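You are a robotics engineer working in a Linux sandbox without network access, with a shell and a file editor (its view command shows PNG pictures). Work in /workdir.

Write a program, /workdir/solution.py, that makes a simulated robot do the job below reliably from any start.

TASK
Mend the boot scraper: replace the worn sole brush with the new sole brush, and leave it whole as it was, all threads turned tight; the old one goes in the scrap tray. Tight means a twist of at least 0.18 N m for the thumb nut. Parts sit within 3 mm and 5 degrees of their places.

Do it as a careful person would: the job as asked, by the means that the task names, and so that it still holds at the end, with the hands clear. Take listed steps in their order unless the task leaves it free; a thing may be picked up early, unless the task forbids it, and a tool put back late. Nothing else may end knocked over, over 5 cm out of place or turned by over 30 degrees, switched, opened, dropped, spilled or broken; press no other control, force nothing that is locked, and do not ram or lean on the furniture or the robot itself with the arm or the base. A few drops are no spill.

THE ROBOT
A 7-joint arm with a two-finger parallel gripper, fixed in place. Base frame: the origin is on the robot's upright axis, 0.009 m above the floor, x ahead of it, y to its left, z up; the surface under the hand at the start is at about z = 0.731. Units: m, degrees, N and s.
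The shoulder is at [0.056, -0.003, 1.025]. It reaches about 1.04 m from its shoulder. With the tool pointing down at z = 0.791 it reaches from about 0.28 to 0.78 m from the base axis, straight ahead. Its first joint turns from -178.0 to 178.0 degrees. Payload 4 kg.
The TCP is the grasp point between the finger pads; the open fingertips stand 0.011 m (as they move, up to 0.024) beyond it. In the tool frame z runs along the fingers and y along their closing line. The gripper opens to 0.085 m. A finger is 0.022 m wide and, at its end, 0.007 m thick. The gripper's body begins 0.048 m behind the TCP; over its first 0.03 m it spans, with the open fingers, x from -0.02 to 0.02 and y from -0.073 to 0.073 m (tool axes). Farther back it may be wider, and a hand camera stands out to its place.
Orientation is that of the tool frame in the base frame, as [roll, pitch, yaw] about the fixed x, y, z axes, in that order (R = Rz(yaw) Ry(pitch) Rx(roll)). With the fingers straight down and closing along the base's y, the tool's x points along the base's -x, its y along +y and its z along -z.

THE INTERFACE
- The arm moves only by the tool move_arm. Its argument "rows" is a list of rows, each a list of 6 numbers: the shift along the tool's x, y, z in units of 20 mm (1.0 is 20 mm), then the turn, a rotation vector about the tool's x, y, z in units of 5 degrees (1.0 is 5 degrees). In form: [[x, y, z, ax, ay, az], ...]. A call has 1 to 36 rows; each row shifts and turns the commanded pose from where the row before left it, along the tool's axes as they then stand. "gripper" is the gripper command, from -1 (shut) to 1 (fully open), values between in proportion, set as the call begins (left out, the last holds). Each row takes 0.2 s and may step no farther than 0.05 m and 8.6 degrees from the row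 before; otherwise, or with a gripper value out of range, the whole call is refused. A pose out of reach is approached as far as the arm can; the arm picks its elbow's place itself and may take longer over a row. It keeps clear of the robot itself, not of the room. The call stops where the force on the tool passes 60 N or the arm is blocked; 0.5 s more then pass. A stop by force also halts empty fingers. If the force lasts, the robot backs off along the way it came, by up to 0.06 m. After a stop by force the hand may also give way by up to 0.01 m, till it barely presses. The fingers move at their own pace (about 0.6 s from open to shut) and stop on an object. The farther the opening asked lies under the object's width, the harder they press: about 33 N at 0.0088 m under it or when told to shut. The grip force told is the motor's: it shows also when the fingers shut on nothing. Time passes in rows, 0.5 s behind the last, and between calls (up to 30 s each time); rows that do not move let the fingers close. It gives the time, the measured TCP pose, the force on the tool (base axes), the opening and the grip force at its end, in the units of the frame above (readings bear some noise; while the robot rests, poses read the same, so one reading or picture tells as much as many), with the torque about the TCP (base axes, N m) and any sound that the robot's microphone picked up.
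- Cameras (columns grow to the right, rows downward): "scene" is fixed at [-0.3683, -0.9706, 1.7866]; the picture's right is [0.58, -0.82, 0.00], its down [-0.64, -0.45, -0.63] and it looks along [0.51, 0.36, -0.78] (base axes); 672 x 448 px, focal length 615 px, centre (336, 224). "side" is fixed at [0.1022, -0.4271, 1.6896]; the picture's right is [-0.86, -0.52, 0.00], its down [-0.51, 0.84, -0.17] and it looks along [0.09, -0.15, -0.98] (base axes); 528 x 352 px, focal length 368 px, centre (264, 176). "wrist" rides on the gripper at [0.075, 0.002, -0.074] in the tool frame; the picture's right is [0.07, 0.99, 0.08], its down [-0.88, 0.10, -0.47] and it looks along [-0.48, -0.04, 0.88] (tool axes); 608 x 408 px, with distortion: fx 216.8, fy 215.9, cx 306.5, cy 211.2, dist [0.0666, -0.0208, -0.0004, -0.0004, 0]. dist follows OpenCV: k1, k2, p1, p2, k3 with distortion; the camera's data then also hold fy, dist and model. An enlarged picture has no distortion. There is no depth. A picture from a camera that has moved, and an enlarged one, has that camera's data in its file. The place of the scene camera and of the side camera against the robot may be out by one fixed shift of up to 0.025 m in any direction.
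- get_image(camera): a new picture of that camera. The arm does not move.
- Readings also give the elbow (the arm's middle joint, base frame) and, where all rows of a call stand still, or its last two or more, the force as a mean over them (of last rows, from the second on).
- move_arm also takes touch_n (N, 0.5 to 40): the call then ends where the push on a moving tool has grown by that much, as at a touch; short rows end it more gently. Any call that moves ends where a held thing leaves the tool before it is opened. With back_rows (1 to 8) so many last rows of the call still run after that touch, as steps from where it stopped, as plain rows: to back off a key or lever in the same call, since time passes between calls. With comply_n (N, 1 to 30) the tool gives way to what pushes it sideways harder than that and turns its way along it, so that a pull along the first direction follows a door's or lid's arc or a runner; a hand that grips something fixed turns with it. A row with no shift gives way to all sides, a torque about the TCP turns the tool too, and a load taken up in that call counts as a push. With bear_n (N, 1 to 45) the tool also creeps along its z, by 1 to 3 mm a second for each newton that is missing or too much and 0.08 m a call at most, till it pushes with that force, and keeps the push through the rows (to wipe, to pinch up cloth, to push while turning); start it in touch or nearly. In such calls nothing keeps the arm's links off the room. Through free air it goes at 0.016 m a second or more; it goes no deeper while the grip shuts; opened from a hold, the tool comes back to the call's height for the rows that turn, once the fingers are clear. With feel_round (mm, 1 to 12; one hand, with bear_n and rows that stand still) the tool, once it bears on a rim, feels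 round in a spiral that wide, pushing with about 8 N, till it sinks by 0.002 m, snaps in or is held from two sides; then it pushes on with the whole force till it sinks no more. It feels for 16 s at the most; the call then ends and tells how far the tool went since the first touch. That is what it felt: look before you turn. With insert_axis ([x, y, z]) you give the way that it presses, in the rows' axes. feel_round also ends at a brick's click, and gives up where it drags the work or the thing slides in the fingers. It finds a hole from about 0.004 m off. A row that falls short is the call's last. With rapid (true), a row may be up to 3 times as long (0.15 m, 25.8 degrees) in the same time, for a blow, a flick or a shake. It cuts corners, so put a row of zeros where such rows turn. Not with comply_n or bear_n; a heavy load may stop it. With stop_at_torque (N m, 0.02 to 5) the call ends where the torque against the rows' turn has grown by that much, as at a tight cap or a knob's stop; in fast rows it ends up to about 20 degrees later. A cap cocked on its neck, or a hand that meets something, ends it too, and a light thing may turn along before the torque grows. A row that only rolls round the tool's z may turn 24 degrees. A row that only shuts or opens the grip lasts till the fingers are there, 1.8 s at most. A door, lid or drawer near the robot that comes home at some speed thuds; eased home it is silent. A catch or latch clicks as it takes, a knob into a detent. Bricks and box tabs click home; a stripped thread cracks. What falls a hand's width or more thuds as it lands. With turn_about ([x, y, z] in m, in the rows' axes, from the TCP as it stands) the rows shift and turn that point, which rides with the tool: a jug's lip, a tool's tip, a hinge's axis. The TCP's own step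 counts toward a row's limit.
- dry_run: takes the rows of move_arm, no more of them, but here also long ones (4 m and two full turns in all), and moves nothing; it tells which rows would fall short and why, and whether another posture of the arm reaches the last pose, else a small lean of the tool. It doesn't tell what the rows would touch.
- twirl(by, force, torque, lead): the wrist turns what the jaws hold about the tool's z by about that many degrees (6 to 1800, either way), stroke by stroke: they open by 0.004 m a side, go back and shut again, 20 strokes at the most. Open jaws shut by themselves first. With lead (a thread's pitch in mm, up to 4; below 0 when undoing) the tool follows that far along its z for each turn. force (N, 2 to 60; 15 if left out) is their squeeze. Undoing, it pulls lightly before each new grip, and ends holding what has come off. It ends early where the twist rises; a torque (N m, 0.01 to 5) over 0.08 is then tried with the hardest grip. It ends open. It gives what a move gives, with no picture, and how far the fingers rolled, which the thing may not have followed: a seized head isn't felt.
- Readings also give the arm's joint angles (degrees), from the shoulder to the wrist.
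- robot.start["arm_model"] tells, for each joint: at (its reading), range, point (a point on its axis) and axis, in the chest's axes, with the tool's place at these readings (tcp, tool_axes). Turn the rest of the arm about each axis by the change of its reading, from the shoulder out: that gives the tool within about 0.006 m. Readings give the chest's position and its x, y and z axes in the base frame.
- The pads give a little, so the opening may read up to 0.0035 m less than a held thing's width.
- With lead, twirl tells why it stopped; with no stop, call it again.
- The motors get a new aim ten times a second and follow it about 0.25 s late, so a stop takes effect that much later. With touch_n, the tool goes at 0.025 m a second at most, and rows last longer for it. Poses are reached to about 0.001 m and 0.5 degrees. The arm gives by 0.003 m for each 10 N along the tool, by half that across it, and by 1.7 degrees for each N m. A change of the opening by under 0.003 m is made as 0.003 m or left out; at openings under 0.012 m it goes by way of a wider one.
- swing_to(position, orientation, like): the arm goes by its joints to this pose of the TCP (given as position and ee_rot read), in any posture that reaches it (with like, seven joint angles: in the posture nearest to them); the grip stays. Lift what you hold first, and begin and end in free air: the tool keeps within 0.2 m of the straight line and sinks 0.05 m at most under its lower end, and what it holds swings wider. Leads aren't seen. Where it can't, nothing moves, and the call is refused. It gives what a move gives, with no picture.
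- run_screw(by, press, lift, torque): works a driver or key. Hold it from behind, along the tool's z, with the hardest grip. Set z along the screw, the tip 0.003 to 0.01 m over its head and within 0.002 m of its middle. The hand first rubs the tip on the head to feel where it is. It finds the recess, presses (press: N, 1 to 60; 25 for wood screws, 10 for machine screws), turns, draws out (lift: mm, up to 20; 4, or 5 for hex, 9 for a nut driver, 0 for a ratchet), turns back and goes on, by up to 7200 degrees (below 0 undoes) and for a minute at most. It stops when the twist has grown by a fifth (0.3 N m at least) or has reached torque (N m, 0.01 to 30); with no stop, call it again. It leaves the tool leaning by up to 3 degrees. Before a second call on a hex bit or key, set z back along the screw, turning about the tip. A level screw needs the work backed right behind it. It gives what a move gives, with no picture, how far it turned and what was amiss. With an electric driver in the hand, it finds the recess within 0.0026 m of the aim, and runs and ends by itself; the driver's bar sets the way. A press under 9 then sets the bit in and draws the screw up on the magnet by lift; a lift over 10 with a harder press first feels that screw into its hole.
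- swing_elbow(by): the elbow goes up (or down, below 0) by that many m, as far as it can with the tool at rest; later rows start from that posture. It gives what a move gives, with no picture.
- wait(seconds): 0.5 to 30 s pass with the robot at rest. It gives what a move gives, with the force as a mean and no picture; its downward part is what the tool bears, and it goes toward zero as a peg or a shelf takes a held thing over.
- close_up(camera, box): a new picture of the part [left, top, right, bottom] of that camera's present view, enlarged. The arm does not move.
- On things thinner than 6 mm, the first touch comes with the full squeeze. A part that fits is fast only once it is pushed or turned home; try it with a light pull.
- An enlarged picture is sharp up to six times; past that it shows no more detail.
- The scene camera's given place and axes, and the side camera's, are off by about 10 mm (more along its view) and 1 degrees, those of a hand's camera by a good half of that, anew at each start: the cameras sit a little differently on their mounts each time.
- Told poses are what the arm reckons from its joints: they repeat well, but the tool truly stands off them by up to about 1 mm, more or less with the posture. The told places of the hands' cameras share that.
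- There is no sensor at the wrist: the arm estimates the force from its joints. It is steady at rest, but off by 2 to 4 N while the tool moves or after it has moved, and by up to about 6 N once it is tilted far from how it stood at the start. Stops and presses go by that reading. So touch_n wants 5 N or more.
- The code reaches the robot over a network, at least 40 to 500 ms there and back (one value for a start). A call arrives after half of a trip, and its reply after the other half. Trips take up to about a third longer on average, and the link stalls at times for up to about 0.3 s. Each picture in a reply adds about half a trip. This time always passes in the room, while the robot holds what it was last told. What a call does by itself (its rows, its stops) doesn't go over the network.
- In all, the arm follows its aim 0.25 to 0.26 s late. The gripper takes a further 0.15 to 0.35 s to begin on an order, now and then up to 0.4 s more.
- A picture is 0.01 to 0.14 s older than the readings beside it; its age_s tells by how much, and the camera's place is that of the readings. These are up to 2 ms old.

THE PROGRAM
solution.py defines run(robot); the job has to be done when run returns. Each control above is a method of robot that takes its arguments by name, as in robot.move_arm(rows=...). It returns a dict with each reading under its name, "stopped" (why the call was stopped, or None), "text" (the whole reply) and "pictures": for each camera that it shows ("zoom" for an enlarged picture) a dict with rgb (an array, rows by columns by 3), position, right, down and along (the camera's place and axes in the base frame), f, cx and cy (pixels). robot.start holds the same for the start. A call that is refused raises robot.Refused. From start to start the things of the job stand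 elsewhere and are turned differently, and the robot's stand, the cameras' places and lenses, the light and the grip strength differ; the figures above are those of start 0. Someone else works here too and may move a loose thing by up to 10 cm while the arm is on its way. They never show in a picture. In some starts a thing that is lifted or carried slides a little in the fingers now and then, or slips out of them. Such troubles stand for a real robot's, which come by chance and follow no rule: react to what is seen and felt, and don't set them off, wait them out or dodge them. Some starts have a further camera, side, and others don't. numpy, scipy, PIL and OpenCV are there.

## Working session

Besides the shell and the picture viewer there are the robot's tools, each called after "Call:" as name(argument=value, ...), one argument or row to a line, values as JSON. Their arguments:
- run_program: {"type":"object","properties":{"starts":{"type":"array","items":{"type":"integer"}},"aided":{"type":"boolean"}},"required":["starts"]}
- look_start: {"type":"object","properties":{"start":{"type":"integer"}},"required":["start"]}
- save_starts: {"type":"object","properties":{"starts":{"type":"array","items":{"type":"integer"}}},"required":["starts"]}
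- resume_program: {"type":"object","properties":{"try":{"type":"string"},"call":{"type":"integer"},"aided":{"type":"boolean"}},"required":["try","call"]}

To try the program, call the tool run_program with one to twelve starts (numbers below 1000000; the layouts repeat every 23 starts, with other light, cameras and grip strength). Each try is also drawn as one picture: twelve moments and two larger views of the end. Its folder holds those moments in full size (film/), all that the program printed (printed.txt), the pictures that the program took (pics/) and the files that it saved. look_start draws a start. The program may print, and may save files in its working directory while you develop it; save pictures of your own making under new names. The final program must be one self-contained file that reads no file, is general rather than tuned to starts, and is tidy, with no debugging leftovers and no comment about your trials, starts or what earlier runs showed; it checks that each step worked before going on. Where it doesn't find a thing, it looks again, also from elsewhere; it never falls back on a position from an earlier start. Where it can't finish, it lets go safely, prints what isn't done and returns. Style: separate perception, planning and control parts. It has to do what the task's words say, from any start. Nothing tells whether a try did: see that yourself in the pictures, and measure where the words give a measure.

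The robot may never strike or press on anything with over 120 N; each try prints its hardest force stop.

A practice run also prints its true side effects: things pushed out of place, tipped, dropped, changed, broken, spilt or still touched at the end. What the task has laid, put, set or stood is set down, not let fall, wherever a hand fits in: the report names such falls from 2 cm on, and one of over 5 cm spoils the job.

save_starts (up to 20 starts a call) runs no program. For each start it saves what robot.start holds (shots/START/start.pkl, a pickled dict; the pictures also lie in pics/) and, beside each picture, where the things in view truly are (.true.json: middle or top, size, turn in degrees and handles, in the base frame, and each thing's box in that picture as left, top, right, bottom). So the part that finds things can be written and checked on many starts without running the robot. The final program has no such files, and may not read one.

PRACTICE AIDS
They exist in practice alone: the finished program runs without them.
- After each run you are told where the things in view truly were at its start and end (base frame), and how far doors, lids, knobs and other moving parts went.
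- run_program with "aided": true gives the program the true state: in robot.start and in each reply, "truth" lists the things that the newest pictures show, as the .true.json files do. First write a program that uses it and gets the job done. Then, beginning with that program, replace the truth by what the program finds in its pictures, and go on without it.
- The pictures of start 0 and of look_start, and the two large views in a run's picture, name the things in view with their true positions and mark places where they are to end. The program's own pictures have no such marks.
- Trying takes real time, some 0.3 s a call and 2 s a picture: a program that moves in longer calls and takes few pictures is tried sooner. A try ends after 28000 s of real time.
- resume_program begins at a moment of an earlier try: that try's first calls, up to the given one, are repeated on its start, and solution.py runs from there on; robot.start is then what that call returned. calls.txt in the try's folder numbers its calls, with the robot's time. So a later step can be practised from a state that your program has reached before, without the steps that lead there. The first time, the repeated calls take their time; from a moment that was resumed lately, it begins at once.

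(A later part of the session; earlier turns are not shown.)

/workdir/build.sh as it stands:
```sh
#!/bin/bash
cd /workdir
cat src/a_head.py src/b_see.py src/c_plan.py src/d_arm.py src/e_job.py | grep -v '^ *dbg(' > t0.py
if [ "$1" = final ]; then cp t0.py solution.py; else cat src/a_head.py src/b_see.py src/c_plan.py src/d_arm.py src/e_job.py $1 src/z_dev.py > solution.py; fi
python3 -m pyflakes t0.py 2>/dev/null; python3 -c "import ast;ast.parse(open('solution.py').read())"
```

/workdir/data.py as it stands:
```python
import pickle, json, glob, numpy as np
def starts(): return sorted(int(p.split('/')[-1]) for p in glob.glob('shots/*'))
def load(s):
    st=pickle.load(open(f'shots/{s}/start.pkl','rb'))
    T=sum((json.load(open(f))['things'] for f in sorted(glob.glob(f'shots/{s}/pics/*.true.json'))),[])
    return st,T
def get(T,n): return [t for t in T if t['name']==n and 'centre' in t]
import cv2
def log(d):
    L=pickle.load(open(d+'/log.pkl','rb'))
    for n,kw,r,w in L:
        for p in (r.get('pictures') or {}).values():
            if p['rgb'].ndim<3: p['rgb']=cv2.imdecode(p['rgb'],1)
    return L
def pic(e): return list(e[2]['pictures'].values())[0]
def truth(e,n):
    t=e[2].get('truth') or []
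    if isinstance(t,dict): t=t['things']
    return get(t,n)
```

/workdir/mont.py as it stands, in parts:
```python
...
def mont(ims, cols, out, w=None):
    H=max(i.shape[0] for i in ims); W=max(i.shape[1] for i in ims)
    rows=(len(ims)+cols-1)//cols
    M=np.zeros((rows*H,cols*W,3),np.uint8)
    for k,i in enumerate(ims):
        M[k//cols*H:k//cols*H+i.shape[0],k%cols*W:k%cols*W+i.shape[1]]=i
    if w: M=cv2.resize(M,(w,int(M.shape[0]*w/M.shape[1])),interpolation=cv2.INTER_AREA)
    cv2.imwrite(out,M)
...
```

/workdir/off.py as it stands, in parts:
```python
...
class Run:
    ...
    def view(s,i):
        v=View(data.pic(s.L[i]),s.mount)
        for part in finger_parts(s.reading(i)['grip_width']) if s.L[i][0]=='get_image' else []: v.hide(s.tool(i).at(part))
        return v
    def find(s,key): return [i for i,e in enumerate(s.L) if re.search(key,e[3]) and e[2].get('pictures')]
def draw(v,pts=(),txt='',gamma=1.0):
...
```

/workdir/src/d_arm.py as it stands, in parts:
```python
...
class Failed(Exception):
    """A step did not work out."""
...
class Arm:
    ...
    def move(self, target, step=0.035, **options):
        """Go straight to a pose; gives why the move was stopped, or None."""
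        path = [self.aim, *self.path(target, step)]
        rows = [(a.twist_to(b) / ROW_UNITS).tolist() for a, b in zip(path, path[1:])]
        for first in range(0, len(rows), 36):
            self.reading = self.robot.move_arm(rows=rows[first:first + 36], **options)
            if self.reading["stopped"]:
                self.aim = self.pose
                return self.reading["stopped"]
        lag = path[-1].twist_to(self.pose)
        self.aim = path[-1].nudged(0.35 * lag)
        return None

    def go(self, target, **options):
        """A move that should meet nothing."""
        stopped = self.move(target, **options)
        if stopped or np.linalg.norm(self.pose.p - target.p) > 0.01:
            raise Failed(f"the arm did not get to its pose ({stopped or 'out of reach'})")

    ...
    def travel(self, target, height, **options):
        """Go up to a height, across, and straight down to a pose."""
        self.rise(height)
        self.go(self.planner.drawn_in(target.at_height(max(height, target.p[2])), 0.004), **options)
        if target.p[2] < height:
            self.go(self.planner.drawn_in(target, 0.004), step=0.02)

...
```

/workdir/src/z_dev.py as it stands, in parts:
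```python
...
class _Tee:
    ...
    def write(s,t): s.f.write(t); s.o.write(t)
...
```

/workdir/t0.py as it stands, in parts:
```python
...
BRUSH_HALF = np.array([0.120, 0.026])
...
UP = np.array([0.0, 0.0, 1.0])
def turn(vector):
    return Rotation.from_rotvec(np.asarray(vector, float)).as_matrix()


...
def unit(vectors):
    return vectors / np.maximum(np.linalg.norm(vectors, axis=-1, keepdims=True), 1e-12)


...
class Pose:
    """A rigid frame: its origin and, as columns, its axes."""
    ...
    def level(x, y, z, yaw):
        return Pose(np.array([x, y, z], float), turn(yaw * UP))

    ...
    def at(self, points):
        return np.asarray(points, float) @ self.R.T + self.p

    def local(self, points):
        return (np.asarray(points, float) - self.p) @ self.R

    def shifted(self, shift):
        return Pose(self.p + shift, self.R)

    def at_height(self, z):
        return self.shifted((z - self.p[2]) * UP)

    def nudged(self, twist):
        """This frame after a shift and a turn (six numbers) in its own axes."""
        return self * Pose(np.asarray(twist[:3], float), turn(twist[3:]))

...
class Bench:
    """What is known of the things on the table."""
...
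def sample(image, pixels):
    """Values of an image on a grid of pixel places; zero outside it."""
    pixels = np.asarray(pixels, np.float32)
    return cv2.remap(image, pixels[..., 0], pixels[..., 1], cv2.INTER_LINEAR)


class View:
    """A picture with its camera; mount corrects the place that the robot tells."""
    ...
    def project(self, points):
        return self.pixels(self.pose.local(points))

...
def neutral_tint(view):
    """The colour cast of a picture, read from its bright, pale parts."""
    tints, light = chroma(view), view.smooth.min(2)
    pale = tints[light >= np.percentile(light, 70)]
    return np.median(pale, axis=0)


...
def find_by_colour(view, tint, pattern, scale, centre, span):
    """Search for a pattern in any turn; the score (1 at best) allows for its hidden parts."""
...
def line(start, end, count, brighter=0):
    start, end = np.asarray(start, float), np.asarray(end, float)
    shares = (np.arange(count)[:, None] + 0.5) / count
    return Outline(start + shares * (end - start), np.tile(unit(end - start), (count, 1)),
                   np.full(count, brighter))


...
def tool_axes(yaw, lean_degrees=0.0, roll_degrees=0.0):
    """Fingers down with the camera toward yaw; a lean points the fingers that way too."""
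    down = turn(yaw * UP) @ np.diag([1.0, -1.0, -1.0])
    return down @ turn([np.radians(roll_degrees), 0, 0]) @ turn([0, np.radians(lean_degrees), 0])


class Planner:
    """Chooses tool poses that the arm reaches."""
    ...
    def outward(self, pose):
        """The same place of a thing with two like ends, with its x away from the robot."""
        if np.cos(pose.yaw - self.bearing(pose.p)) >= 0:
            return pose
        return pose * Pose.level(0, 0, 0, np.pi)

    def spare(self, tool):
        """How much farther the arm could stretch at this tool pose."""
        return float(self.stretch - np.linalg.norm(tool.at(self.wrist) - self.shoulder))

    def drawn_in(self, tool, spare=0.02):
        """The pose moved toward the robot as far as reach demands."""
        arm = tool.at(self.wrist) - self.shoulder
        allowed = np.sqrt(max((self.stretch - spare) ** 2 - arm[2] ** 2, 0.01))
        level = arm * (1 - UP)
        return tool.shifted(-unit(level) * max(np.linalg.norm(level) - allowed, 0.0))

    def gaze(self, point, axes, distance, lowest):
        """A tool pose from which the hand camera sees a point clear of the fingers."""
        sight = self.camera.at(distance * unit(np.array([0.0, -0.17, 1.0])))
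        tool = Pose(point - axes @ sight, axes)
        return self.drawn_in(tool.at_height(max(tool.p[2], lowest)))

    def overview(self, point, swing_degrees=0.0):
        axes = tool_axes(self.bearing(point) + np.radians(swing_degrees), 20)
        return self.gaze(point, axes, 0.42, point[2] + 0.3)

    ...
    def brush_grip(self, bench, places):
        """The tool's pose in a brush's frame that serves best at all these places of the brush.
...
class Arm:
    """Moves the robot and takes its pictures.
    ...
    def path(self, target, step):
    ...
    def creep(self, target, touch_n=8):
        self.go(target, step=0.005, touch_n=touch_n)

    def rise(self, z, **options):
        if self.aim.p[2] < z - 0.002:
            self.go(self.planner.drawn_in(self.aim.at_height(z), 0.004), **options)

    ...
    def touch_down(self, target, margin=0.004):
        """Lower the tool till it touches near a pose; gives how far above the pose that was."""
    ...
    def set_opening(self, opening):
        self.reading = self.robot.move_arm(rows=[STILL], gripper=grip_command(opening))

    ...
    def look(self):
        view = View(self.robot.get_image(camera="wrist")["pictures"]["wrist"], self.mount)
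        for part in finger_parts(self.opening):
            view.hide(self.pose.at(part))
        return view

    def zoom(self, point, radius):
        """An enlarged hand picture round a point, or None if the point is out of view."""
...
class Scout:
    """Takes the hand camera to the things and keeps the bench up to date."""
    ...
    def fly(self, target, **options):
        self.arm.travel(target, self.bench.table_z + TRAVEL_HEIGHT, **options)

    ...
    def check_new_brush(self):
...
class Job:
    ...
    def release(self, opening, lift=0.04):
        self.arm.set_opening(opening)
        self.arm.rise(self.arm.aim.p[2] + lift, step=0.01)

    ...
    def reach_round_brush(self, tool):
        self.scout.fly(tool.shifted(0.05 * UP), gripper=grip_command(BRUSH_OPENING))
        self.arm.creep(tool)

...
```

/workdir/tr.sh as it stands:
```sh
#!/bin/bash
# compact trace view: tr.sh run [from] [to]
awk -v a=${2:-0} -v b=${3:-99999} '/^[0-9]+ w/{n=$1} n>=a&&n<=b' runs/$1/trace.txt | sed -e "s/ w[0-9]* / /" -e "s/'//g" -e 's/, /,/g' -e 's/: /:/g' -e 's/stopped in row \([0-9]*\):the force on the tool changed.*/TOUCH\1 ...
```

```bash
cd /workdir && ./tr.sh 010_start1 108; ls runs/010_start7/film runs/010_start7; tail -3 runs/010_start7/calls.txt | cut -c1-200
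```

```text
108 reach_round_brush/fly/travel {rows:2,gripper:0.6} t580.4 [0.082,-0.6381,0.8824] [179.9,-25.0,-29.4] F[0.4,2.1,0.3] w0.0684 g0.0 
109 reach_round_brush/fly/travel {rows:6} t582.2 [0.0811,-0.638,0.8096] [179.9,-25.0,-29.5] F[-0.3,1.9,0.8] w0.0684 g0.1 
110 reach_round_brush/creep {rows:13,touch_n:8} t585.3 [0.0817,-0.6378,0.76] [179.9,-25.0,-29.4] F[1.1,1.1,1.3] w0.0684 g0.0 
111 look
   TRUE new sole brush [0.061,-0.636,0.753] y-120.0 t0 [0.733,0.773]
   TRUE scrap tray [0.356,-0.379,0.736] y-119.0 tNone None
112 bore/zoom
## bore at grip None
113 grip/set_opening {rows:1,gripper:-1.0} t587.2 [0.0813,-0.6385,0.7617] [179.7,-25.0,-29.4] F[0.27,1.48,2.66] w0.0483 g41.7 
114 grip {rows:1} t587.9 [0.0813,-0.6385,0.7617] [179.7,-25.0,-29.4] F[-0.05,1.84,3.32] w0.0483 g41.7 
115 look
   TRUE new sole brush [0.065,-0.63,0.753] y-118.0 t0 [0.733,0.773]
   TRUE thumb nut [0.196,-0.434,0.749] y-168.0 t0 [0.74,0.759]
## gripped P[0.1483,-0.6647,0.732] r[-0.05,-0.29,-27.91]
116 carry/rise {rows:10} t590.7 [0.0818,-0.638,0.8797] [179.7,-25.1,-29.3] F[-0.1,2.4,-2.5] w0.0483 g41.7 
117 carry {rows:11} t593.4 [0.1732,-0.4988,0.8798] [180.0,-24.8,-37.9] F[0.8,0.1,-1.2] w0.0483 g41.5 
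118 look_past/look
   TRUE new sole brush [0.158,-0.488,0.871] y-127.0 t0 [0.85,0.892]
   TRUE worn sole brush [0.355,-0.38,0.757] y-119.0 t0 [0.736,0.777]
## update_plate P[0.2316,-0.5447,0.7319] r[0.0,0.0,-38.0] 0.6196 P[0.2293,-0.5431,0.7319] r[0.0,0.0,-37.79]
119 look
   TRUE boot scraper [0.23,-0.543,0.779] y-128.0 t0 [0.733,0.825]
## in hand P[-0.0004,0.0104,0.1105] r[0.41,0.38,1.45] P[-0.0002,-0.0099,0.0025] r[-0.4,-0.19,-1.56]
120 bore/zoom
## bore [0.159,-0.4786,0.8671] None
121 seat_new_brush {rows:7} t595.9 [0.1675,-0.5044,0.8091] [179.8,-25.2,-39.3] F[1.0,1.9,-2.4] w0.0483 g42.1 
122 look
   TRUE new sole brush [0.153,-0.493,0.801] y-128.0 t0 [0.78,0.821]
   TRUE thumb nut [0.263,-0.652,0.749] y177.0 t0 [0.74,0.759]
## in hand P[-0.0011,0.0009,0.0405] r[0.45,-0.27,-0.05] P[0.0,-0.0004,-0.0002] r[-0.23,0.26,0.02]
123 bore/zoom
## bore [0.1541,-0.4836,0.7959] None
124 seat_new_brush {rows:2} t597.2 [0.1684,-0.5053,0.8001] [179.3,-24.9,-39.1] F[0.0,2.4,-1.2] w0.0483 g41.6 
125 look
   TRUE new sole brush [0.154,-0.494,0.791] y-128.0 t0 [0.771,0.812]
   TRUE scrap tray [0.356,-0.379,0.736] y-119.0 tNone None
## in hand P[-0.0001,0.0002,0.0308] r[-0.4,0.14,-0.08] P[0.0002,0.0003,0.0002] r[0.4,-0.1,0.02]
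126 bore/zoom
   TRUE new sole brush [0.154,-0.494,0.792] y-128.0 t0 [0.771,0.812]
   TRUE thumb nut [0.196,-0.434,0.749] y-168.0 t0 [0.74,0.759]
## bore [0.1546,-0.4846,0.7869] None
127 seat_new_brush {rows:1} t598.5 [0.1686,-0.506,0.7977] [179.7,-25.3,-39.2] F[0.0,2.6,0.1] w0.0483 g41.6 
128 touch_down {rows:9,touch_n:7} t599.9 [0.1686,-0.5067,0.7925] [179.7,-25.3,-39.2] F[0.1,2.6,-0.7] w0.0483 g42.2 TOUCH5
129 look
   TRUE new sole brush [0.154,-0.496,0.785] y-128.0 t1 [0.762,0.807]
   TRUE worn sole brush [0.355,-0.38,0.757] y-119.0 t0 [0.736,0.777]
## seated 0.0234 P[0.0001,-0.0003,0.0219] r[0.21,2.14,-0.14]
130 set_opening {rows:1,gripper:0.6} t601.3 [0.168,-0.5065,0.7932] [179.6,-25.3,-39.2] F[-0.43,2.51,-0.5] w0.0688 g0.6 
131 look
   TRUE boot scraper [0.23,-0.543,0.779] y-128.0 t0 [0.733,0.825]
   TRUE new sole brush [0.151,-0.501,0.78] y-131.0 t24 [0.74,0.821]
   TRUE thumb nut [0.263,-0.652,0.749] y177.0 t0 [0.74,0.759]
runs/010_start7:
calls.txt
film
film.png
log.pkl
pics
printed.txt
solution.py
trace.txt

runs/010_start7/film:
00_0s.png
01_5s.png
02_19s.png
03_32s.png
04_45s.png
05_55s.png
06_62s.png
07_191s.png
08_222s.png
09_312s.png
10_426s.png
11_468s.png
106 465.3 s move_arm
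107 465.3 s get_image
108 467.5 s move_arm
```

```bash
cd /workdir && cat >> data.py <<'E'
def bench(s):
    import t0
    st,T=load(s); pl=t0.Planner(st); b=t0.Bench()
    T=T+[dict(t,centre=t["top"],foot_top_z=[t["top"][2]-.004]) for t in T if "top" in t]
    def P(n):
        t=get(T,n)[0]; return pl.outward(t0.Pose.level(*t['centre'][:2],t['foot_top_z'][0],np.radians(t['yaw']+90)))
    b.plate=P('boot scraper'); b.tray=P('scrap tray'); b.new_brush=P('new sole brush'); b.scale=get(T,'boot scraper')[0]['size'][1]/.26
    return st,T,pl,b
E
cat > t6.py <<'E'
from off import *
ims=[]
for s in range(23):
    st,T,pl,b=data.bench(s)
    v=View(st['pictures']['scene'])
    rough,_=find_by_colour(v,neutral_tint(v),plate_pattern,b.scale,b.plate.p,0.1)
    P=Pose(rough.p,b.plate.R)
    X,Y=np.meshgrid(np.arange(.25,-.33,-.0025),np.arange(.42,-.52,-.0025),indexing='ij')
    im=sample(v.rgb[...,::-1].copy(),v.project(P.at(np.stack([X,Y,0*X],-1))))
    px=lambda x,y:(int((.42-y)/.0025),int((.25-x)/.0025))
    cv2.line(im,px(-.18,.25),px(-.18,-.25),(0,255,255),1)
    d=unit(b.plate.local(pl.shoulder)*(1-UP))*.1; cv2.arrowedLine(im,px(0,0),px(*d[:2]),(255,255,0),1)
    cv2.putText(im,str(s),(4,18),0,.6,(0,255,255),2); ims.append(im)
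mont.mont(ims,5,'v/m.png')
E
python3 t6.py
```

```text
(no output)
```

View /workdir/v/m.png

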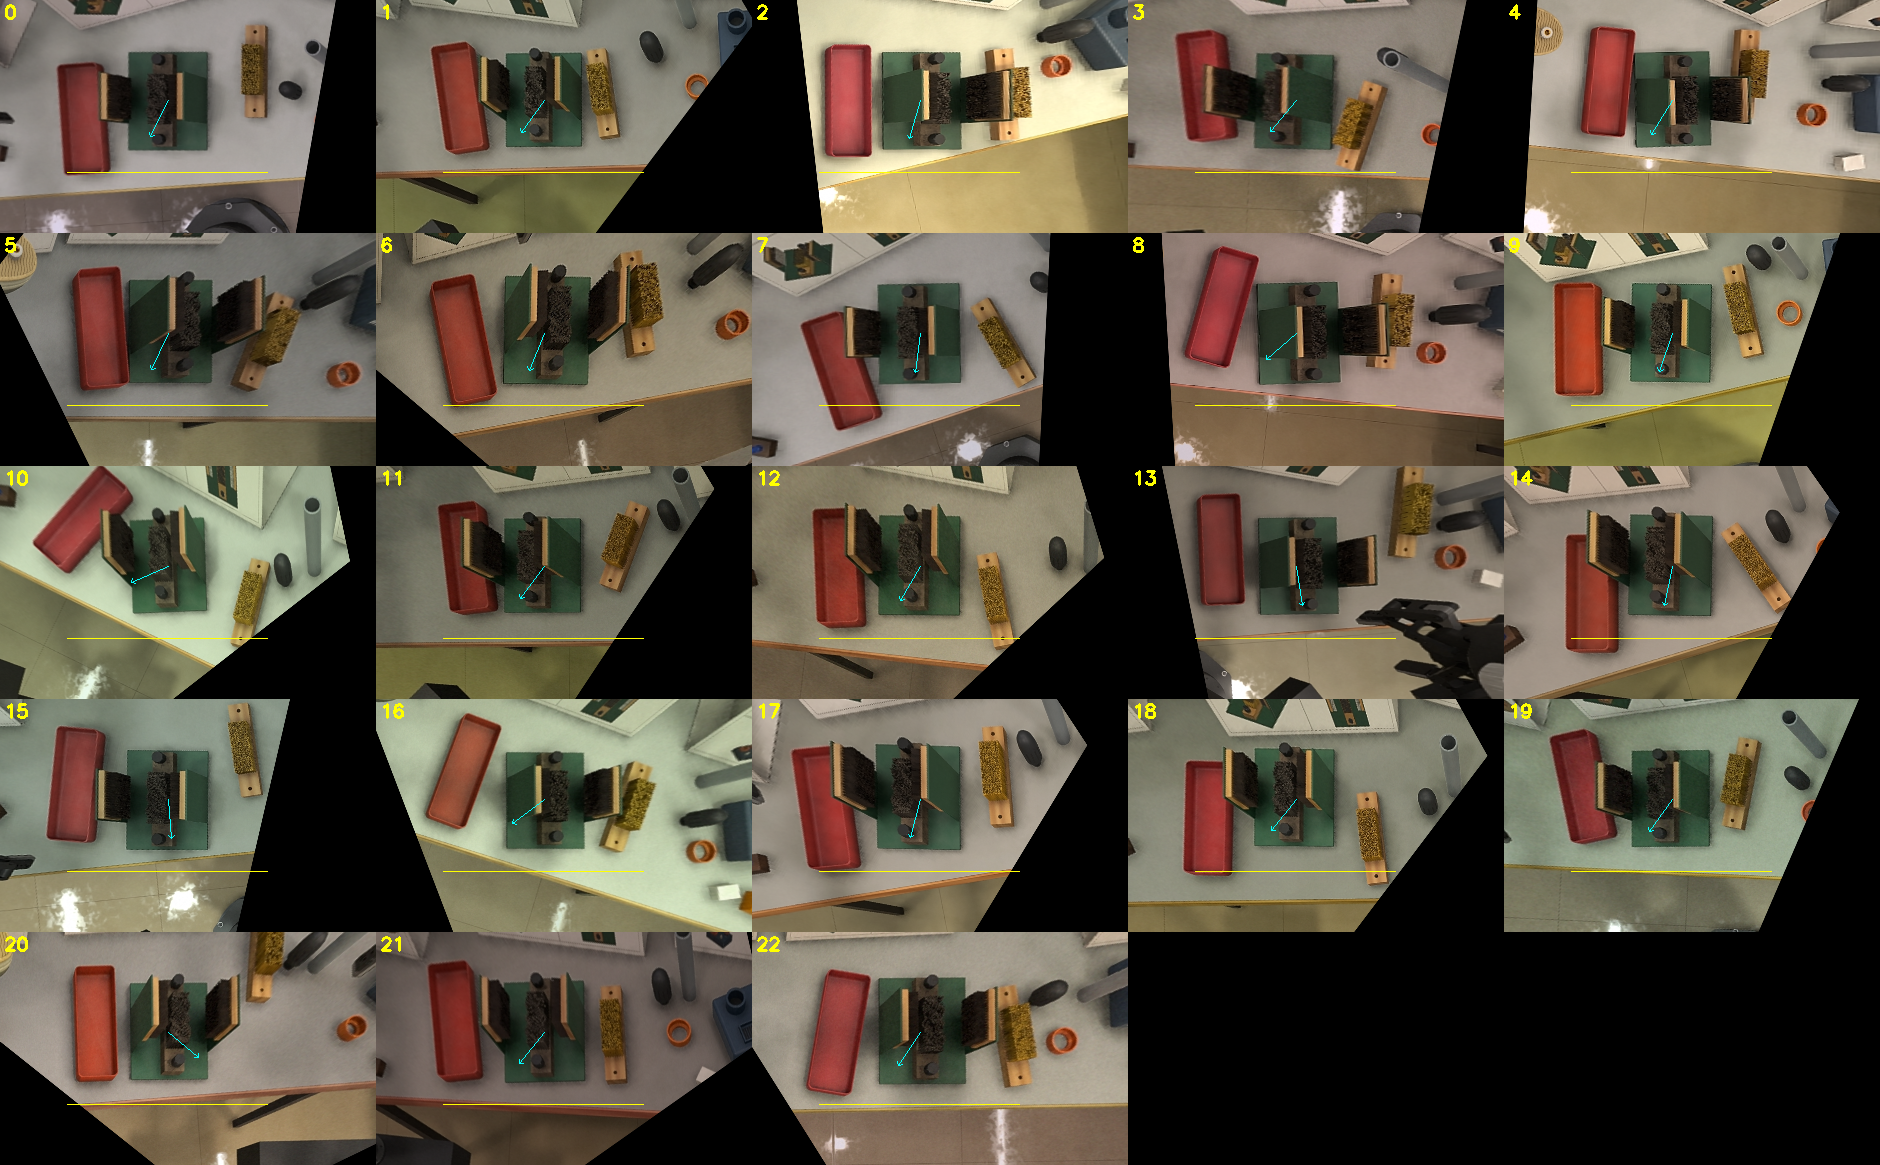

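```bash
cd /workdir && python3 - <<'E'
import cv2,mont
ims=[]
for s in (4,7):
    i=cv2.imread(f'runs/010_start{s}/film.png'); print(i.shape); ims.append(i[int(i.shape[0]*.58):])
mont.mont(ims,1,'v/m.png')
E
```

```text
(1000, 1280, 3)
(1000, 1280, 3)
```

View /workdir/v/m.png

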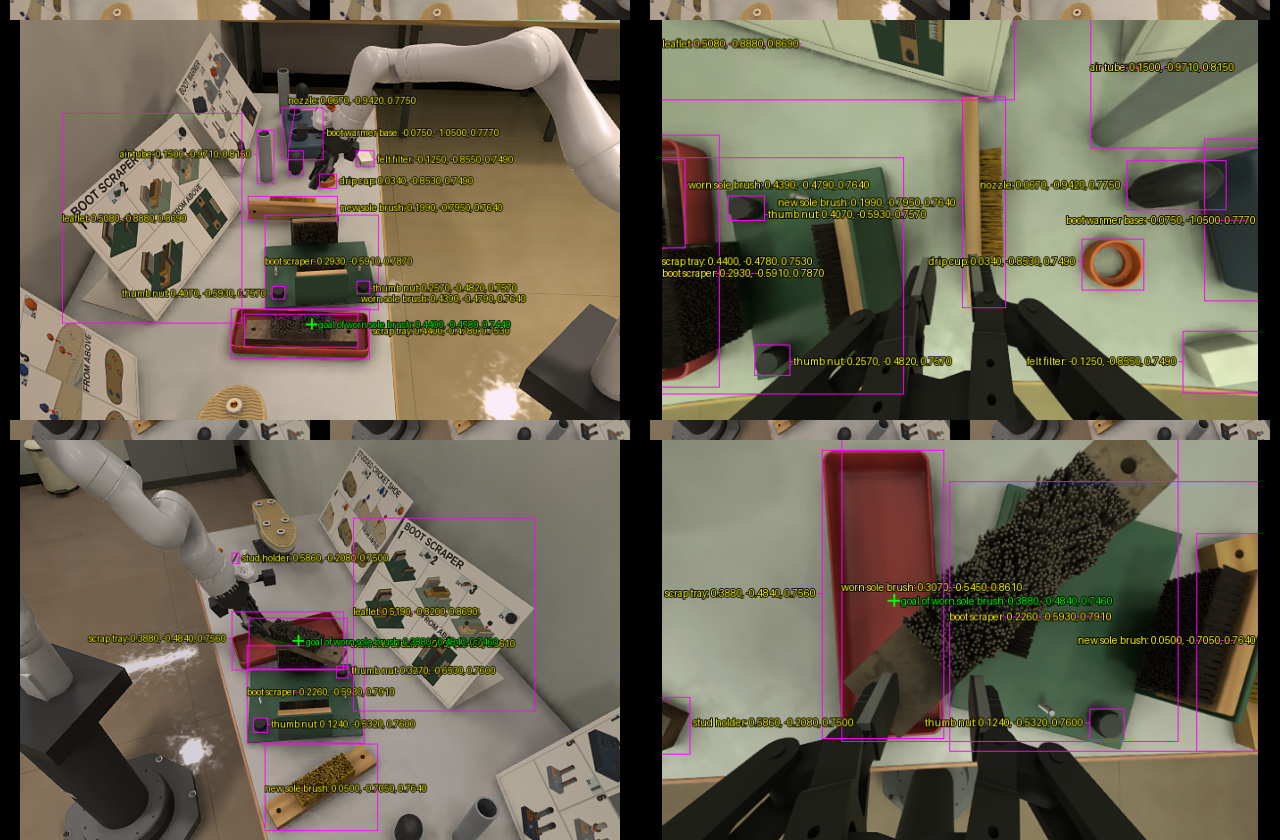

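```bash
cd /workdir && cat > x_common.py <<'E'
def setup(robot, d):
    import sys; sys.path.insert(0,'/workdir')
    import pickle
    S=pickle.loads(bytes.fromhex(STATE))
    st=dict(robot.start); st['arm_model']=S['start']['arm_model']
    pl=Planner(S['start'])
    job=Job.__new__(Job)
    r=robot.get_image(camera='wrist'); robot.start=dict(robot.start,pictures=r['pictures'])
    job.planner=pl; job.arm=Arm(robot,pl); job.bench=b=Bench(); job.scout=Scout(job.arm,pl,b)
    job.arm.mount=Pose(*S['mount']); b.scale=S['scale']; b.plate=Pose(*S['plate']); b.tray=Pose(*S['tray']); b.new_brush=Pose(*S['new']); job.scout.tint=S['tint']
    return job
E
cat > mkstate.py <<'E'
from off import *; import sys,pickle
R=Run(sys.argv[1]); st,T,pl,b=data.bench(int(sys.argv[1].split('start')[1])%23)
s=dict(R.L[0][2]); w=dict(s['pictures']['wrist']); w['rgb']=w['rgb'][:8,:8]; s['pictures']={'wrist':w}; s.pop('truth',None)
tint=neutral_tint(R.view(R.find('search/look')[0])); z=R.plate.p[2]
t=lambda P:(P.p,P.R)
print('STATE=%r'%pickle.dumps(dict(start=s,mount=t(R.mount),scale=R.scale,plate=t(R.plate),tray=t(b.tray.at_height(z)),new=t(b.new_brush.at_height(z)),tint=tint)).hex())
E
cat > x1.py <<'E'
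def run(robot):
    j=setup(robot,0); arm,pl,b=j.arm,j.planner,j.bench
    arm.set_opening(0.085)
    r=robot.get_image(camera='wrist'); t=r['truth']; t=t['things'] if isinstance(t,dict) else t
    print([x for x in t if 'brush' in x['name']])
    c=np.array([0.199,-0.795,0.764])
    j.scout.fly(pl.gaze(c,tool_axes(np.radians(-42),25),.28,b.table_z+.19)); arm.look(); arm.zoom(c,.13)
    j.scout.fly(pl.overview(c)); arm.look(); arm.zoom(c,.14)
E
(python3 mkstate.py 010_start4; cat x_common.py x1.py) > /tmp/x.py; ./build.sh /tmp/x.py
```

```text
(no output)
```

Call:
resume_program(
  try="runs/010_start4",
  call=115,
  aided=true,
)

```text
start 4: the program ran to its end; ended at 516 s after 10 calls; force stops 0; side effects: sole brush new was dropped, not set down; picture: runs/011_start4/film.png
truly, at the start (base frame, m): boot scraper middle [0.293, -0.591, 0.787], turned -127.0 degrees; new sole brush middle [0.23, -0.776, 0.761], turned 47.0 degrees; thumb nut middle [0.216, -0.533, 0.774], turned 18.0 degrees; thumb nut middle [0.37, -0.648, 0.776], turned 142.0 degrees; worn sole brush middle [0.293, -0.591, 0.768], turned -127.0 degrees; scrap tray top [0.44, -0.478, 0.744], turned -134.0 degrees
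truly, at the end (base frame, m): boot scraper middle [0.293, -0.591, 0.787], turned -127.0 degrees; new sole brush middle [0.197, -0.797, 0.764], turned -135.0 degrees; thumb nut middle [0.257, -0.482, 0.757], turned -137.0 degrees; thumb nut middle [0.407, -0.593, 0.757], turned 103.0 degrees; worn sole brush middle [0.439, -0.479, 0.764], turned -133.0 degrees; scrap tray top [0.44, -0.478, 0.744], turned -134.0 degrees; air tube middle [0.15, -0.971, 0.815], turned -122.0 degrees; drip cup middle [0.034, -0.853, 0.749], turned -146.0 degrees; nozzle middle [0.067, -0.942, 0.775], turned -90.0 degrees
[{'name': 'new sole brush', 'centre': [0.197, -0.797, 0.764], 'size': [0.049, 0.226, 0.041], 'yaw': -135.0, 'tilt': 94, 'foot_top_z': [0.738, 0.79]}, {'name': 'worn sole brush', 'centre': [0.439, -0.479, 0.764], 'size': [0.049, 0.226, 0.041], 'yaw': -133.0, 'tilt': 0, 'foot_top_z': [0.744, 0.785]}]
wall 6 s, 11 calls
```

```bash
cd /workdir && cat > x1.py <<'E'
def tb(robot,n='new sole brush'):
    r=robot.get_image(camera='wrist'); t=r['truth']; t=t['things'] if isinstance(t,dict) else t
    x=[x for x in t if x['name']==n]; print([(q['centre'],q['yaw'],q['tilt']) for q in x]); return x and x[0]
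def run(robot):
    j=setup(robot,0); arm,pl,b=j.arm,j.planner,j.bench
    F=Pose.level(0.197,-0.797,b.table_z,np.radians(-45))
    pivot=np.array([0,.0205,0]); c=np.array([0,-.0205-.011,.038])
    ax=tool_axes(np.radians(-45-90))
    tool=lambda p:Pose(F.at(p)+.025*UP,ax)
    j.scout.fly(tool(c+[0,-.008,.03]),gripper=-1); arm.creep(tool(c+[0,-.008,0]))
    for a in (0,15,30,45):
        arm.creep(tool(pivot+turn([-np.radians(a),0,0])@(c+[0,.011,0]-pivot)-[0,.011,0])); tb(robot)
    j.scout.check_new_brush(); tb(robot)
    grip=pl.brush_grip(b,[b.new_brush]); j.reach_round_brush(b.new_brush*grip); arm.grip(2*b.scale*BRUSH_HALF[1])
    arm.rise(arm.aim.p[2]+.03,step=.01); arm.touch_down(b.new_brush*grip); j.release(.068,.12); tb(robot)
E
(python3 mkstate.py 010_start4; cat x_common.py x1.py) > /tmp/x.py; ./build.sh /tmp/x.py
```

```text
(no output)
```

Call:
resume_program(
  try="runs/010_start4",
  call=115,
  aided=true,
)

```text
start 4: the program crashed; ended at 520 s after 5 calls; force stops 0; side effects: the hand isn't clear of sole brush new; sole brush new was dropped, not set down; picture: runs/012_start4/film.png
truly, at the start (base frame, m): boot scraper middle [0.293, -0.591, 0.787], turned -127.0 degrees; new sole brush middle [0.23, -0.776, 0.761], turned 47.0 degrees; thumb nut middle [0.216, -0.533, 0.774], turned 18.0 degrees; thumb nut middle [0.37, -0.648, 0.776], turned 142.0 degrees; worn sole brush middle [0.293, -0.591, 0.768], turned -127.0 degrees; scrap tray top [0.44, -0.478, 0.744], turned -134.0 degrees
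truly, at the end (base frame, m): boot scraper middle [0.293, -0.591, 0.787], turned -127.0 degrees; new sole brush middle [0.197, -0.797, 0.764], turned -135.0 degrees; thumb nut middle [0.257, -0.482, 0.757], turned -137.0 degrees; thumb nut middle [0.407, -0.593, 0.757], turned 103.0 degrees; worn sole brush middle [0.439, -0.479, 0.764], turned -133.0 degrees; scrap tray top [0.44, -0.478, 0.744], turned -134.0 degrees; drip cup middle [0.034, -0.853, 0.749], turned -146.0 degrees; nozzle middle [0.067, -0.942, 0.775], turned -90.0 degrees; air tube middle [0.15, -0.971, 0.815], turned -122.0 degrees; felt filter middle [-0.125, -0.855, 0.749], turned -119.0 degrees; scrap tray middle [0.44, -0.478, 0.753], turned -134.0 degrees; leaflet middle [0.508, -0.888, 0.869], turned -151.0 degrees; boot warmer base middle [-0.075, -1.05, 0.777], turned -125.0 degrees
wall 8 s, 6 calls
Traceback (most recent call last):
  File "solution.py", line 1362, in run
    _run(_P)
    ~~~~^^^^
  File "solution.py", line 1315, in run
    j.scout.fly(tool(c+[0,-.008,.03]),gripper=-1); arm.creep(tool(c+[0,-.008,0]))
                                                   ~~~~~~~~~^^^^^^^^^^^^^^^^^^^^^
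  File "solution.py", line 843, in creep
    self.go(target, step=0.005, touch_n=touch_n)
    ~~~~~~~^^^^^^^^^^^^^^^^^^^^^^^^^^^^^^^^^^^^^
  File "solution.py", line 840, in go
    raise Failed(f"the arm did not get to its pose ({stopped or 'out of reach'})")
<run_path>.Failed: the arm did not get to its pose (stopped in row 21: the force on the tool changed by as much as was asked; the commanded pose now lies on the row's line, as far along as the tool got)
```

```bash
cd /workdir && ./tr.sh 010_start3 112 | grep -v TRUE | grep -E '^##|twirl|press|touch' | cut -c1-190; ./tr.sh 010_start19 143 | grep -v TRUE;  grep -E '## (in hand|bore|seated|released|gripped|tray)' runs/010_start{19,11}/trace.txt | cut -d: -f2
```

```text
## bore at grip [0.0796,-0.652,0.7632]
## gripped P[0.1448,-0.7235,0.7461] r[-0.09,0.02,-47.17]
## update_plate P[0.2888,-0.5973,0.7461] r[0.0,0.0,-30.0] 0.6097 P[0.2888,-0.5975,0.7461] r[0.0,0.0,-30.1]
## in hand P[0.0,0.001,0.1117] r[-0.28,-0.14,0.64] P[-0.0004,0.0003,0.0006] r[0.01,0.14,-0.26]
## bore [0.2048,-0.5488,0.8822] [0.2052,-0.5488,0.8822]
## in hand P[-0.0003,0.001,0.0414] r[-0.29,0.04,0.15] P[-0.0,-0.0003,-0.0004] r[0.0,-0.08,-0.11]
## bore [0.205,-0.5479,0.8122] [0.2054,-0.548,0.8122]
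## in hand P[-0.0004,0.0003,0.0313] r[0.27,0.12,-0.31] P[-0.0001,-0.0002,0.0001] r[-0.01,0.02,0.01]
## bore [0.2048,-0.5479,0.8023] [0.2051,-0.548,0.8023]
129 touch_down {rows:9,touch_n:7} t542.4 [0.227,-0.5612,0.7849] [-179.8,-24.9,-30.7] F[-1.5,-1.2,-0.9] w0.0493 g37.4 
130 touch_down {rows:14,touch_n:6} t545.0 [0.2273,-0.5618,0.7812] [-179.9,-25.0,-30.6] F[-1.6,-0.3,1.8] w0.0493 g36.8 TOUCH8
## seated -0.0001 P[0.0001,-0.0003,-0.0002] r[0.03,-0.01,-0.11]
## released P[0.0001,-0.0004,-0.0001] r[0.06,-0.02,-0.05]
## update_plate P[0.2888,-0.5975,0.7461] r[0.0,0.0,-30.0] 0.6698 P[0.2889,-0.5973,0.7461] r[0.0,0.0,-30.08]
## nut top [0.4042,-0.5873,0.7727] [0.4043,-0.587,0.7727]
143 reach_round_nut/creep {rows:7,touch_n:8} t563.8 [0.4044,-0.5869,0.7808] [180.0,0.0,-64.5] F[-0.3,0.1,0.5] w0.0464 g0.1 
## nut top [0.4043,-0.587,0.7727] [0.4044,-0.5872,0.7727]
## in hand P[0.0004,-0.0,0.0091] r[-180.0,0.0,0.0]
## held nut P[0.0008,0.0,0.0277] r[180.0,0.02,0.0]
## stud tip [0.3729,-0.646,0.7798] [0.3722,-0.6452,0.7798]
## held nut P[0.0004,0.0002,0.0275] r[180.0,0.02,0.0]
154 touch_down {rows:17,touch_n:6} t584.4 [0.3722,-0.6461,0.8045] [179.9,0.0,86.0] F[-0.3,-1.4,0.6] w0.0263 g37.4 TOUCH12
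## on stud -0.0033 [-0.0,-0.0005,-0.0033]
## held nut P[0.0003,-0.0001,0.0276] r[180.0,-0.13,0.0]
156 press_and_turn {rows:33,bear_n:5,stop_at_torque:0.4} t592.3 [0.3723,-0.646,0.8045] [-179.8,0.2,86.0] F[-0.15,-0.85,4.74] w0.0263 g37.0 
157 press_and_turn {rows:33,bear_n:5,stop_at_torque:0.4} t601.5 [0.3726,-0.6457,0.8035] [-179.9,0.2,146.1] F[1.9,-3.0,5.0] w0.0263 g36.3 
## sank 0.001
158 refit_nut {rows:11,touch_n:9} t604.5 [0.3725,-0.6457,0.8035] [179.8,0.4,145.9] F[1.9,-5.2,0.1] w0.0263 g36.6 
## pulled 0.0
159 press_and_turn {rows:33,bear_n:2,stop_at_torque:0.4} t612.0 [0.3725,-0.6457,0.8034] [179.7,0.4,145.9] F[1.83,-3.91,1.71] w0.0263 g36.8 
160 twirl twirl {by:1800,lead:1.2,force:20,torque:0.3} t672.1 [0.3723,-0.6459,0.8012] [179.6,0.3,135.8] F[-1.16,0.26,-1.33] w0.0407 g0.1  EXTRA [fingers rolled:730.0,strokes:5]
161 twirl twirl {by:1800,lead:1.2,force:20,torque:0.3} t733.4 [0.3724,-0.6454,0.7987] [179.9,0.6,135.7] F[0.04,0.0,-0.42] w0.0407 g0.1  EXTRA [fingers rolled:720.0,strokes:5]
162 twirl twirl {by:1800,lead:1.2,force:20,torque:0.3} t756.9 [0.3723,-0.6457,0.799] [-179.9,-0.1,-130.4] F[-0.02,-0.96,-0.79] w0.0407 g0.0 the twist at the wrist rose to the torque asked fo
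163 twirl twirl {by:90,lead:1.2,force:20,torque:0.3} t769.3 [0.3721,-0.6459,0.7991] [-179.9,-0.1,-131.3] F[0.78,-0.25,0.06] w0.0407 g0.1 the twist at the wrist rose to the torque asked for E
## nut top [0.3729,-0.646,0.7897] [0.3724,-0.6454,0.7897]
## tight [-0.0005,0.0006,0.0]
## update_plate P[0.2889,-0.5973,0.7461] r[0.0,0.0,-30.0] 0.7339 P[0.289,-0.597,0.7461] r[0.0,0.0,-30.01]
## nut top [0.2404,-0.4928,0.7727] [0.2406,-0.4927,0.7727]
174 reach_round_nut/creep {rows:7,touch_n:8} t790.7 [0.2406,-0.4926,0.7814] [-179.7,-0.1,179.9] F[-0.5,-0.8,1.3] w0.0457 g0.1 
## nut top [0.2406,-0.4927,0.7727] [0.2409,-0.4926,0.7727]
## in hand P[-0.0002,0.0001,0.009] r[179.7,-0.1,0.0]
## held nut P[0.0002,0.0001,0.0276] r[180.0,-0.27,0.0]
## stud tip [0.2049,-0.5485,0.7798] [0.2057,-0.5481,0.7798]
## held nut P[0.0003,0.0002,0.0276] r[180.0,-0.05,0.0]
186 touch_down {rows:16,touch_n:6} t815.3 [0.2066,-0.547,0.8035] [-179.7,-0.3,74.9] F[0.4,0.5,-1.5] w0.0263 g36.6 TOUCH10
## on stud -0.0042 [0.001,0.0009,-0.0042]
## held nut P[-0.0009,0.0,0.0263] r[180.0,-0.23,0.0]
188 press_and_turn {rows:33,bear_n:5,stop_at_torque:0.4} t823.3 [0.2066,-0.547,0.8035] [-179.7,-0.3,75.0] F[-0.12,3.95,4.83] w0.0263 g36.7 
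189 press_and_turn {rows:33,bear_n:5,stop_at_torque:0.4} t832.5 [0.2059,-0.5467,0.8024] [-179.9,0.0,135.1] F[0.2,4.0,4.4] w0.0263 g36.2 
## sank 0.0011
190 refit_nut {rows:11,touch_n:9} t835.6 [0.2059,-0.5468,0.8024] [179.9,-0.3,135.1] F[1.3,2.8,-0.8] w0.0263 g37.1 
## pulled 0.0
191 press_and_turn {rows:33,bear_n:2,stop_at_torque:0.4} t843.0 [0.2059,-0.5469,0.8024] [179.8,-0.4,135.1] F[0.67,2.17,1.99] w0.0263 g36.7 
192 twirl twirl {by:1800,lead:1.2,force:20,torque:0.3} t903.8 [0.2063,-0.5478,0.7997] [-179.8,-0.6,94.3] F[-0.35,0.32,0.07] w0.0396 g0.0  EXTRA [fingers rolled:760.0,strokes:5]
193 twirl twirl {by:1800,lead:1.2,force:20,torque:0.3} t982.6 [0.2065,-0.5473,0.7969] [179.5,0.6,-85.2] F[-0.61,-0.04,0.43] w0.0403 g0.0 the twist at the wrist rose to the torque asked for E
194 twirl twirl {by:90,lead:1.2,force:20,torque:0.3} t994.2 [0.2064,-0.5474,0.797] [179.6,0.6,-86.1] F[-0.65,-0.68,-0.07] w0.0403 g0.2 the twist at the wrist rose to the torque asked for EXT
## nut top [0.2049,-0.5485,0.7897] [0.2064,-0.5471,0.7897]
## tight [0.0015,0.0013,0.0]
## update_plate P[0.289,-0.597,0.7461] r[0.0,0.0,-30.0] 0.8101 P[0.2896,-0.5965,0.7461] r[0.0,0.0,-30.39]
143 reach_round_nut/creep {rows:7,touch_n:8} t734.5 [0.39,-0.5875,0.7794] [179.7,0.2,-70.6] F[-1.2,-0.8,2.8] w0.0464 g0.1 
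144 grip_nut/grip/set_opening {rows:1,gripper:-1.0} t736.5 [0.3898,-0.5882,0.7799] [-179.8,-0.1,-71.0] F[-0.54,-1.04,2.61] w0.0262 g31.9 
145 grip_nut/grip {rows:1} t737.5 [0.3899,-0.5882,0.7799] [-179.8,-0.2,-71.0] F[-0.35,-1.43,3.54] w0.0262 g31.9 
146 nut_top/zoom
## nut top [0.39,-0.588,0.7706] None
Could not screw the far thumb nut tight:the thumb nut is not where it should be
## tray P[0.4162, -0.4296, 0.7441] r[0.0, 0.0, -23.0] P[0.4162, -0.4336, 0.7441] r[0.0, 0.0, 158.0] 0.9006
## tray P[0.4162, -0.4296, 0.7441] r[0.0, 0.0, -23.0] P[0.4182, -0.4296, 0.7441] r[0.0, 0.0, 157.0] 0.6642
## tray P[0.4162, -0.4296, 0.7441] r[0.0, 0.0, -23.0] P[0.4182, -0.4296, 0.7441] r[0.0, 0.0, 157.0] 0.8304
## bores [0.13, -0.6912, 0.7612] [0.265, -0.8296, 0.7612]
## bore at grip [0.1302, -0.691, 0.7612]
## gripped P[0.1978, -0.7607, 0.7453] r[3.1, 0.02, -46.2]
## in hand P[-0.0021, 0.0032, 0.0986] r[7.52, 11.97, 1.44] P[-0.0008, -0.0007, 0.0148] r[-6.98, -11.88, 0.41]
## bore [0.1966, -0.5373, 0.887] None
## in hand P[-0.0001, 0.0002, 0.0416] r[0.46, 0.31, -0.09] P[0.0004, -0.0003, -0.0003] r[-0.28, -0.45, -0.1]
## bore [0.1945, -0.534, 0.8109] [0.195, -0.5338, 0.8109]
## in hand P[-0.0, -0.0006, 0.0315] r[-0.23, -0.03, -0.0] P[-0.0003, 0.0, 0.0001] r[-0.03, 0.04, 0.07]
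## bore [0.1941, -0.5346, 0.8002] [0.1945, -0.5345, 0.8002]
## seated -0.0003 P[0.0002, 0.0005, -0.0006] r[0.06, 0.05, 0.05]
## released P[0.0003, 0.0005, -0.0006] r[-0.05, 0.02, 0.09]
## tray P[0.2859, -0.4456, 0.7466] r[0.0, 0.0, -38.0] P[0.2879, -0.4476, 0.7466] r[0.0, 0.0, 142.0] 0.812
## tray P[0.2859, -0.4456, 0.7466] r[0.0, 0.0, -38.0] P[0.2919, -0.4496, 0.7466] r[0.0, 0.0, 142.0] 0.7241
## tray P[0.2859, -0.4456, 0.7466] r[0.0, 0.0, -38.0] P[0.2859, -0.4456, 0.7466] r[0.0, 0.0, 142.0] 0.7546
## bores [-0.0065, -0.6622, 0.7635] [0.0735, -0.8356, 0.7635]
## bore at grip None
## gripped P[0.0341, -0.7486, 0.7468] r[0.04, 0.0, -65.5]
## in hand P[0.0001, -0.0003, 0.1134] r[0.28, -0.03, -0.11] P[0.0002, -0.0005, -0.0003] r[0.1, -0.07, 0.13]
## bore [0.0849, -0.4979, 0.8843] [0.0851, -0.4982, 0.8843]
## in hand P[0.0004, -0.0002, 0.0409] r[-0.38, 0.03, -0.13] P[-0.0002, -0.0001, -0.0001] r[0.0, -0.06, -0.01]
## bore [0.0854, -0.4979, 0.812] [0.0856, -0.4983, 0.812]
## in hand P[0.0003, -0.0004, 0.0321] r[0.03, -0.06, -0.15] P[0.0001, 0.0001, 0.0001] r[0.05, -0.01, 0.09]
## bore [0.0851, -0.498, 0.803] [0.0855, -0.4984, 0.803]
## seated 0.0004 P[0.0004, -0.0004, 0.0003] r[0.06, -0.01, -0.14]
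## released P[0.0004, -0.0005, 0.0003] r[0.05, -0.0, -0.1]
```

```bash
cd /workdir && J=1 ./tr.sh 012_start4 | grep -v TRUE
```

```text
1 setup
2 travel/rise {rows:1} t508.7 [0.1776,-0.7275,0.8897] [-180.0,-25.0,-42.4] F[2.0,-2.3,-0.5] M[0.37,0.26,-0.06] w0.0 g31.5 j[-91,55,-6,54,-16,54,53] 
3 travel {rows:16,gripper:-1} t512.7 [0.1529,-0.7038,0.8901] [-180.0,-0.1,-135.0] F[1.0,-0.5,-3.1] M[0.1,0.21,0.04] w0.0 g31.7 j[-80,71,22,13,-20,97,-50] 
4 travel {rows:5} t514.5 [0.1547,-0.7152,0.8322] [179.9,0.0,-135.0] F[-0.8,-0.1,0.7] M[0.06,0.05,0.19] w0.0 g32.3 j[-80,75,21,12,-20,93,-50] 
5 creep {rows:25,touch_n:8} t519.6 [0.1556,-0.72,0.8132] [179.9,-0.1,-135.0] F[1.4,1.9,-1.6] M[-0.22,0.38,0.01] w0.0 g32.3 j[-81,78,21,10,-21,93,-50] TOUCH21
```

```bash
cd /workdir && python3 - <<'E'
p='src/d_arm.py'; s=open(p).read()
s=s.replace('''        path = [self.aim, *self.path(target, step)]
''','''        if self.planner.spare(target) < 0:
            raise Failed("a pose is out of reach")
        path = [self.aim, *self.path(target, step)]
''').replace("self.go(self.planner.drawn_in(target, 0.004), step=0.02)","self.go(target, step=0.02)")
open(p,'w').write(s)
E
cat > x1.py <<'E'
def tb(robot,n='new sole brush'):
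    r=robot.get_image(camera='wrist'); t=r['truth']; t=t['things'] if isinstance(t,dict) else t
    x=[x for x in t if x['name']==n]; print([(q['centre'],q['yaw'],q['tilt']) for q in x]); return x and x[0]
def run(robot):
    j=setup(robot,0); arm,pl,b=j.arm,j.planner,j.bench
    F=Pose.level(0.197,-0.797,b.table_z,np.radians(-45))*Pose.level(0,.0205,0,0)
    ax=tool_axes(0,40); g=Pose(np.array([-.08,-.0085,.033])-.024*ax[:,2],ax)
    j.scout.fly((F*g).shifted(.04*UP),gripper=0); arm.creep(F*g); arm.grip(.017)
    for a in (15,30,45):
        arm.creep(F.shifted(.002*UP)*Pose(np.zeros(3),turn([-np.radians(a),0,0]))*g,touch_n=15); tb(robot)
    arm.set_opening(.026); tb(robot); arm.creep(arm.aim.nudged([0,0,-.05,0,0,0])); tb(robot)
    j.scout.check_new_brush(); tb(robot)
    grip=pl.brush_grip(b,[b.new_brush]); j.reach_round_brush(b.new_brush*grip); arm.grip(2*b.scale*BRUSH_HALF[1])
    arm.rise(arm.aim.p[2]+.03,step=.01); arm.touch_down(b.new_brush*grip); j.release(.068,.12); tb(robot)
E
(python3 mkstate.py 010_start4; cat x_common.py x1.py) > /tmp/x.py; ./build.sh /tmp/x.py
```

```text
(no output)
```

Call:
resume_program(
  try="runs/010_start4",
  call=115,
  aided=true,
)

```text
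start 4: the program crashed; ended at 524 s after 12 calls; force stops 0; side effects: sole brush new is still touched; sole brush new was dropped, not set down; picture: runs/013_start4/film.png
truly, at the start (base frame, m): boot scraper middle [0.293, -0.591, 0.787], turned -127.0 degrees; new sole brush middle [0.23, -0.776, 0.761], turned 47.0 degrees; thumb nut middle [0.216, -0.533, 0.774], turned 18.0 degrees; thumb nut middle [0.37, -0.648, 0.776], turned 142.0 degrees; worn sole brush middle [0.293, -0.591, 0.768], turned -127.0 degrees; scrap tray top [0.44, -0.478, 0.744], turned -134.0 degrees
truly, at the end (base frame, m): boot scraper middle [0.294, -0.591, 0.787], turned -127.0 degrees; new sole brush middle [0.207, -0.783, 0.776], turned 46.0 degrees; thumb nut middle [0.257, -0.482, 0.757], turned -137.0 degrees; thumb nut middle [0.407, -0.593, 0.757], turned 103.0 degrees; worn sole brush middle [0.439, -0.479, 0.764], turned -133.0 degrees; scrap tray top [0.44, -0.478, 0.744], turned -134.0 degrees; drip cup middle [0.034, -0.853, 0.749], turned -146.0 degrees; nozzle middle [0.067, -0.942, 0.775], turned -90.0 degrees; air tube middle [0.15, -0.971, 0.815], turned -122.0 degrees; felt filter middle [-0.125, -0.855, 0.749], turned -119.0 degrees; scrap tray middle [0.44, -0.478, 0.753], turned -134.0 degrees; leaflet middle [0.508, -0.888, 0.869], turned -151.0 degrees; boot warmer base middle [-0.075, -1.05, 0.777], turned -125.0 degrees
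[([0.201, -0.792, 0.771], 46.0, 75)]
[([0.206, -0.786, 0.774], 45.0, 60)]
wall 17 s, 13 calls
Traceback (most recent call last):
  File "solution.py", line 1363, in run
    _run(_P)
    ~~~~^^^^
  File "solution.py", line 1317, in run
    arm.creep(F.shifted(.002*UP)*Pose(np.zeros(3),turn([-np.radians(a),0,0]))*g,touch_n=15); tb(robot)
    ~~~~~~~~~^^^^^^^^^^^^^^^^^^^^^^^^^^^^^^^^^^^^^^^^^^^^^^^^^^^^^^^^^^^^^^^^^^^^^^^^^^^^^^
  File "solution.py", line 845, in creep
    self.go(target, step=0.005, touch_n=touch_n)
    ~~~~~~~^^^^^^^^^^^^^^^^^^^^^^^^^^^^^^^^^^^^^
  File "solution.py", line 842, in go
    raise Failed(f"the arm did not get to its pose ({stopped or 'out of reach'})")
<run_path>.Failed: the arm did not get to its pose (stopped in row 4: the force on the tool changed by as much as was asked; the commanded pose now lies on the row's line, as far along as the tool got)
```

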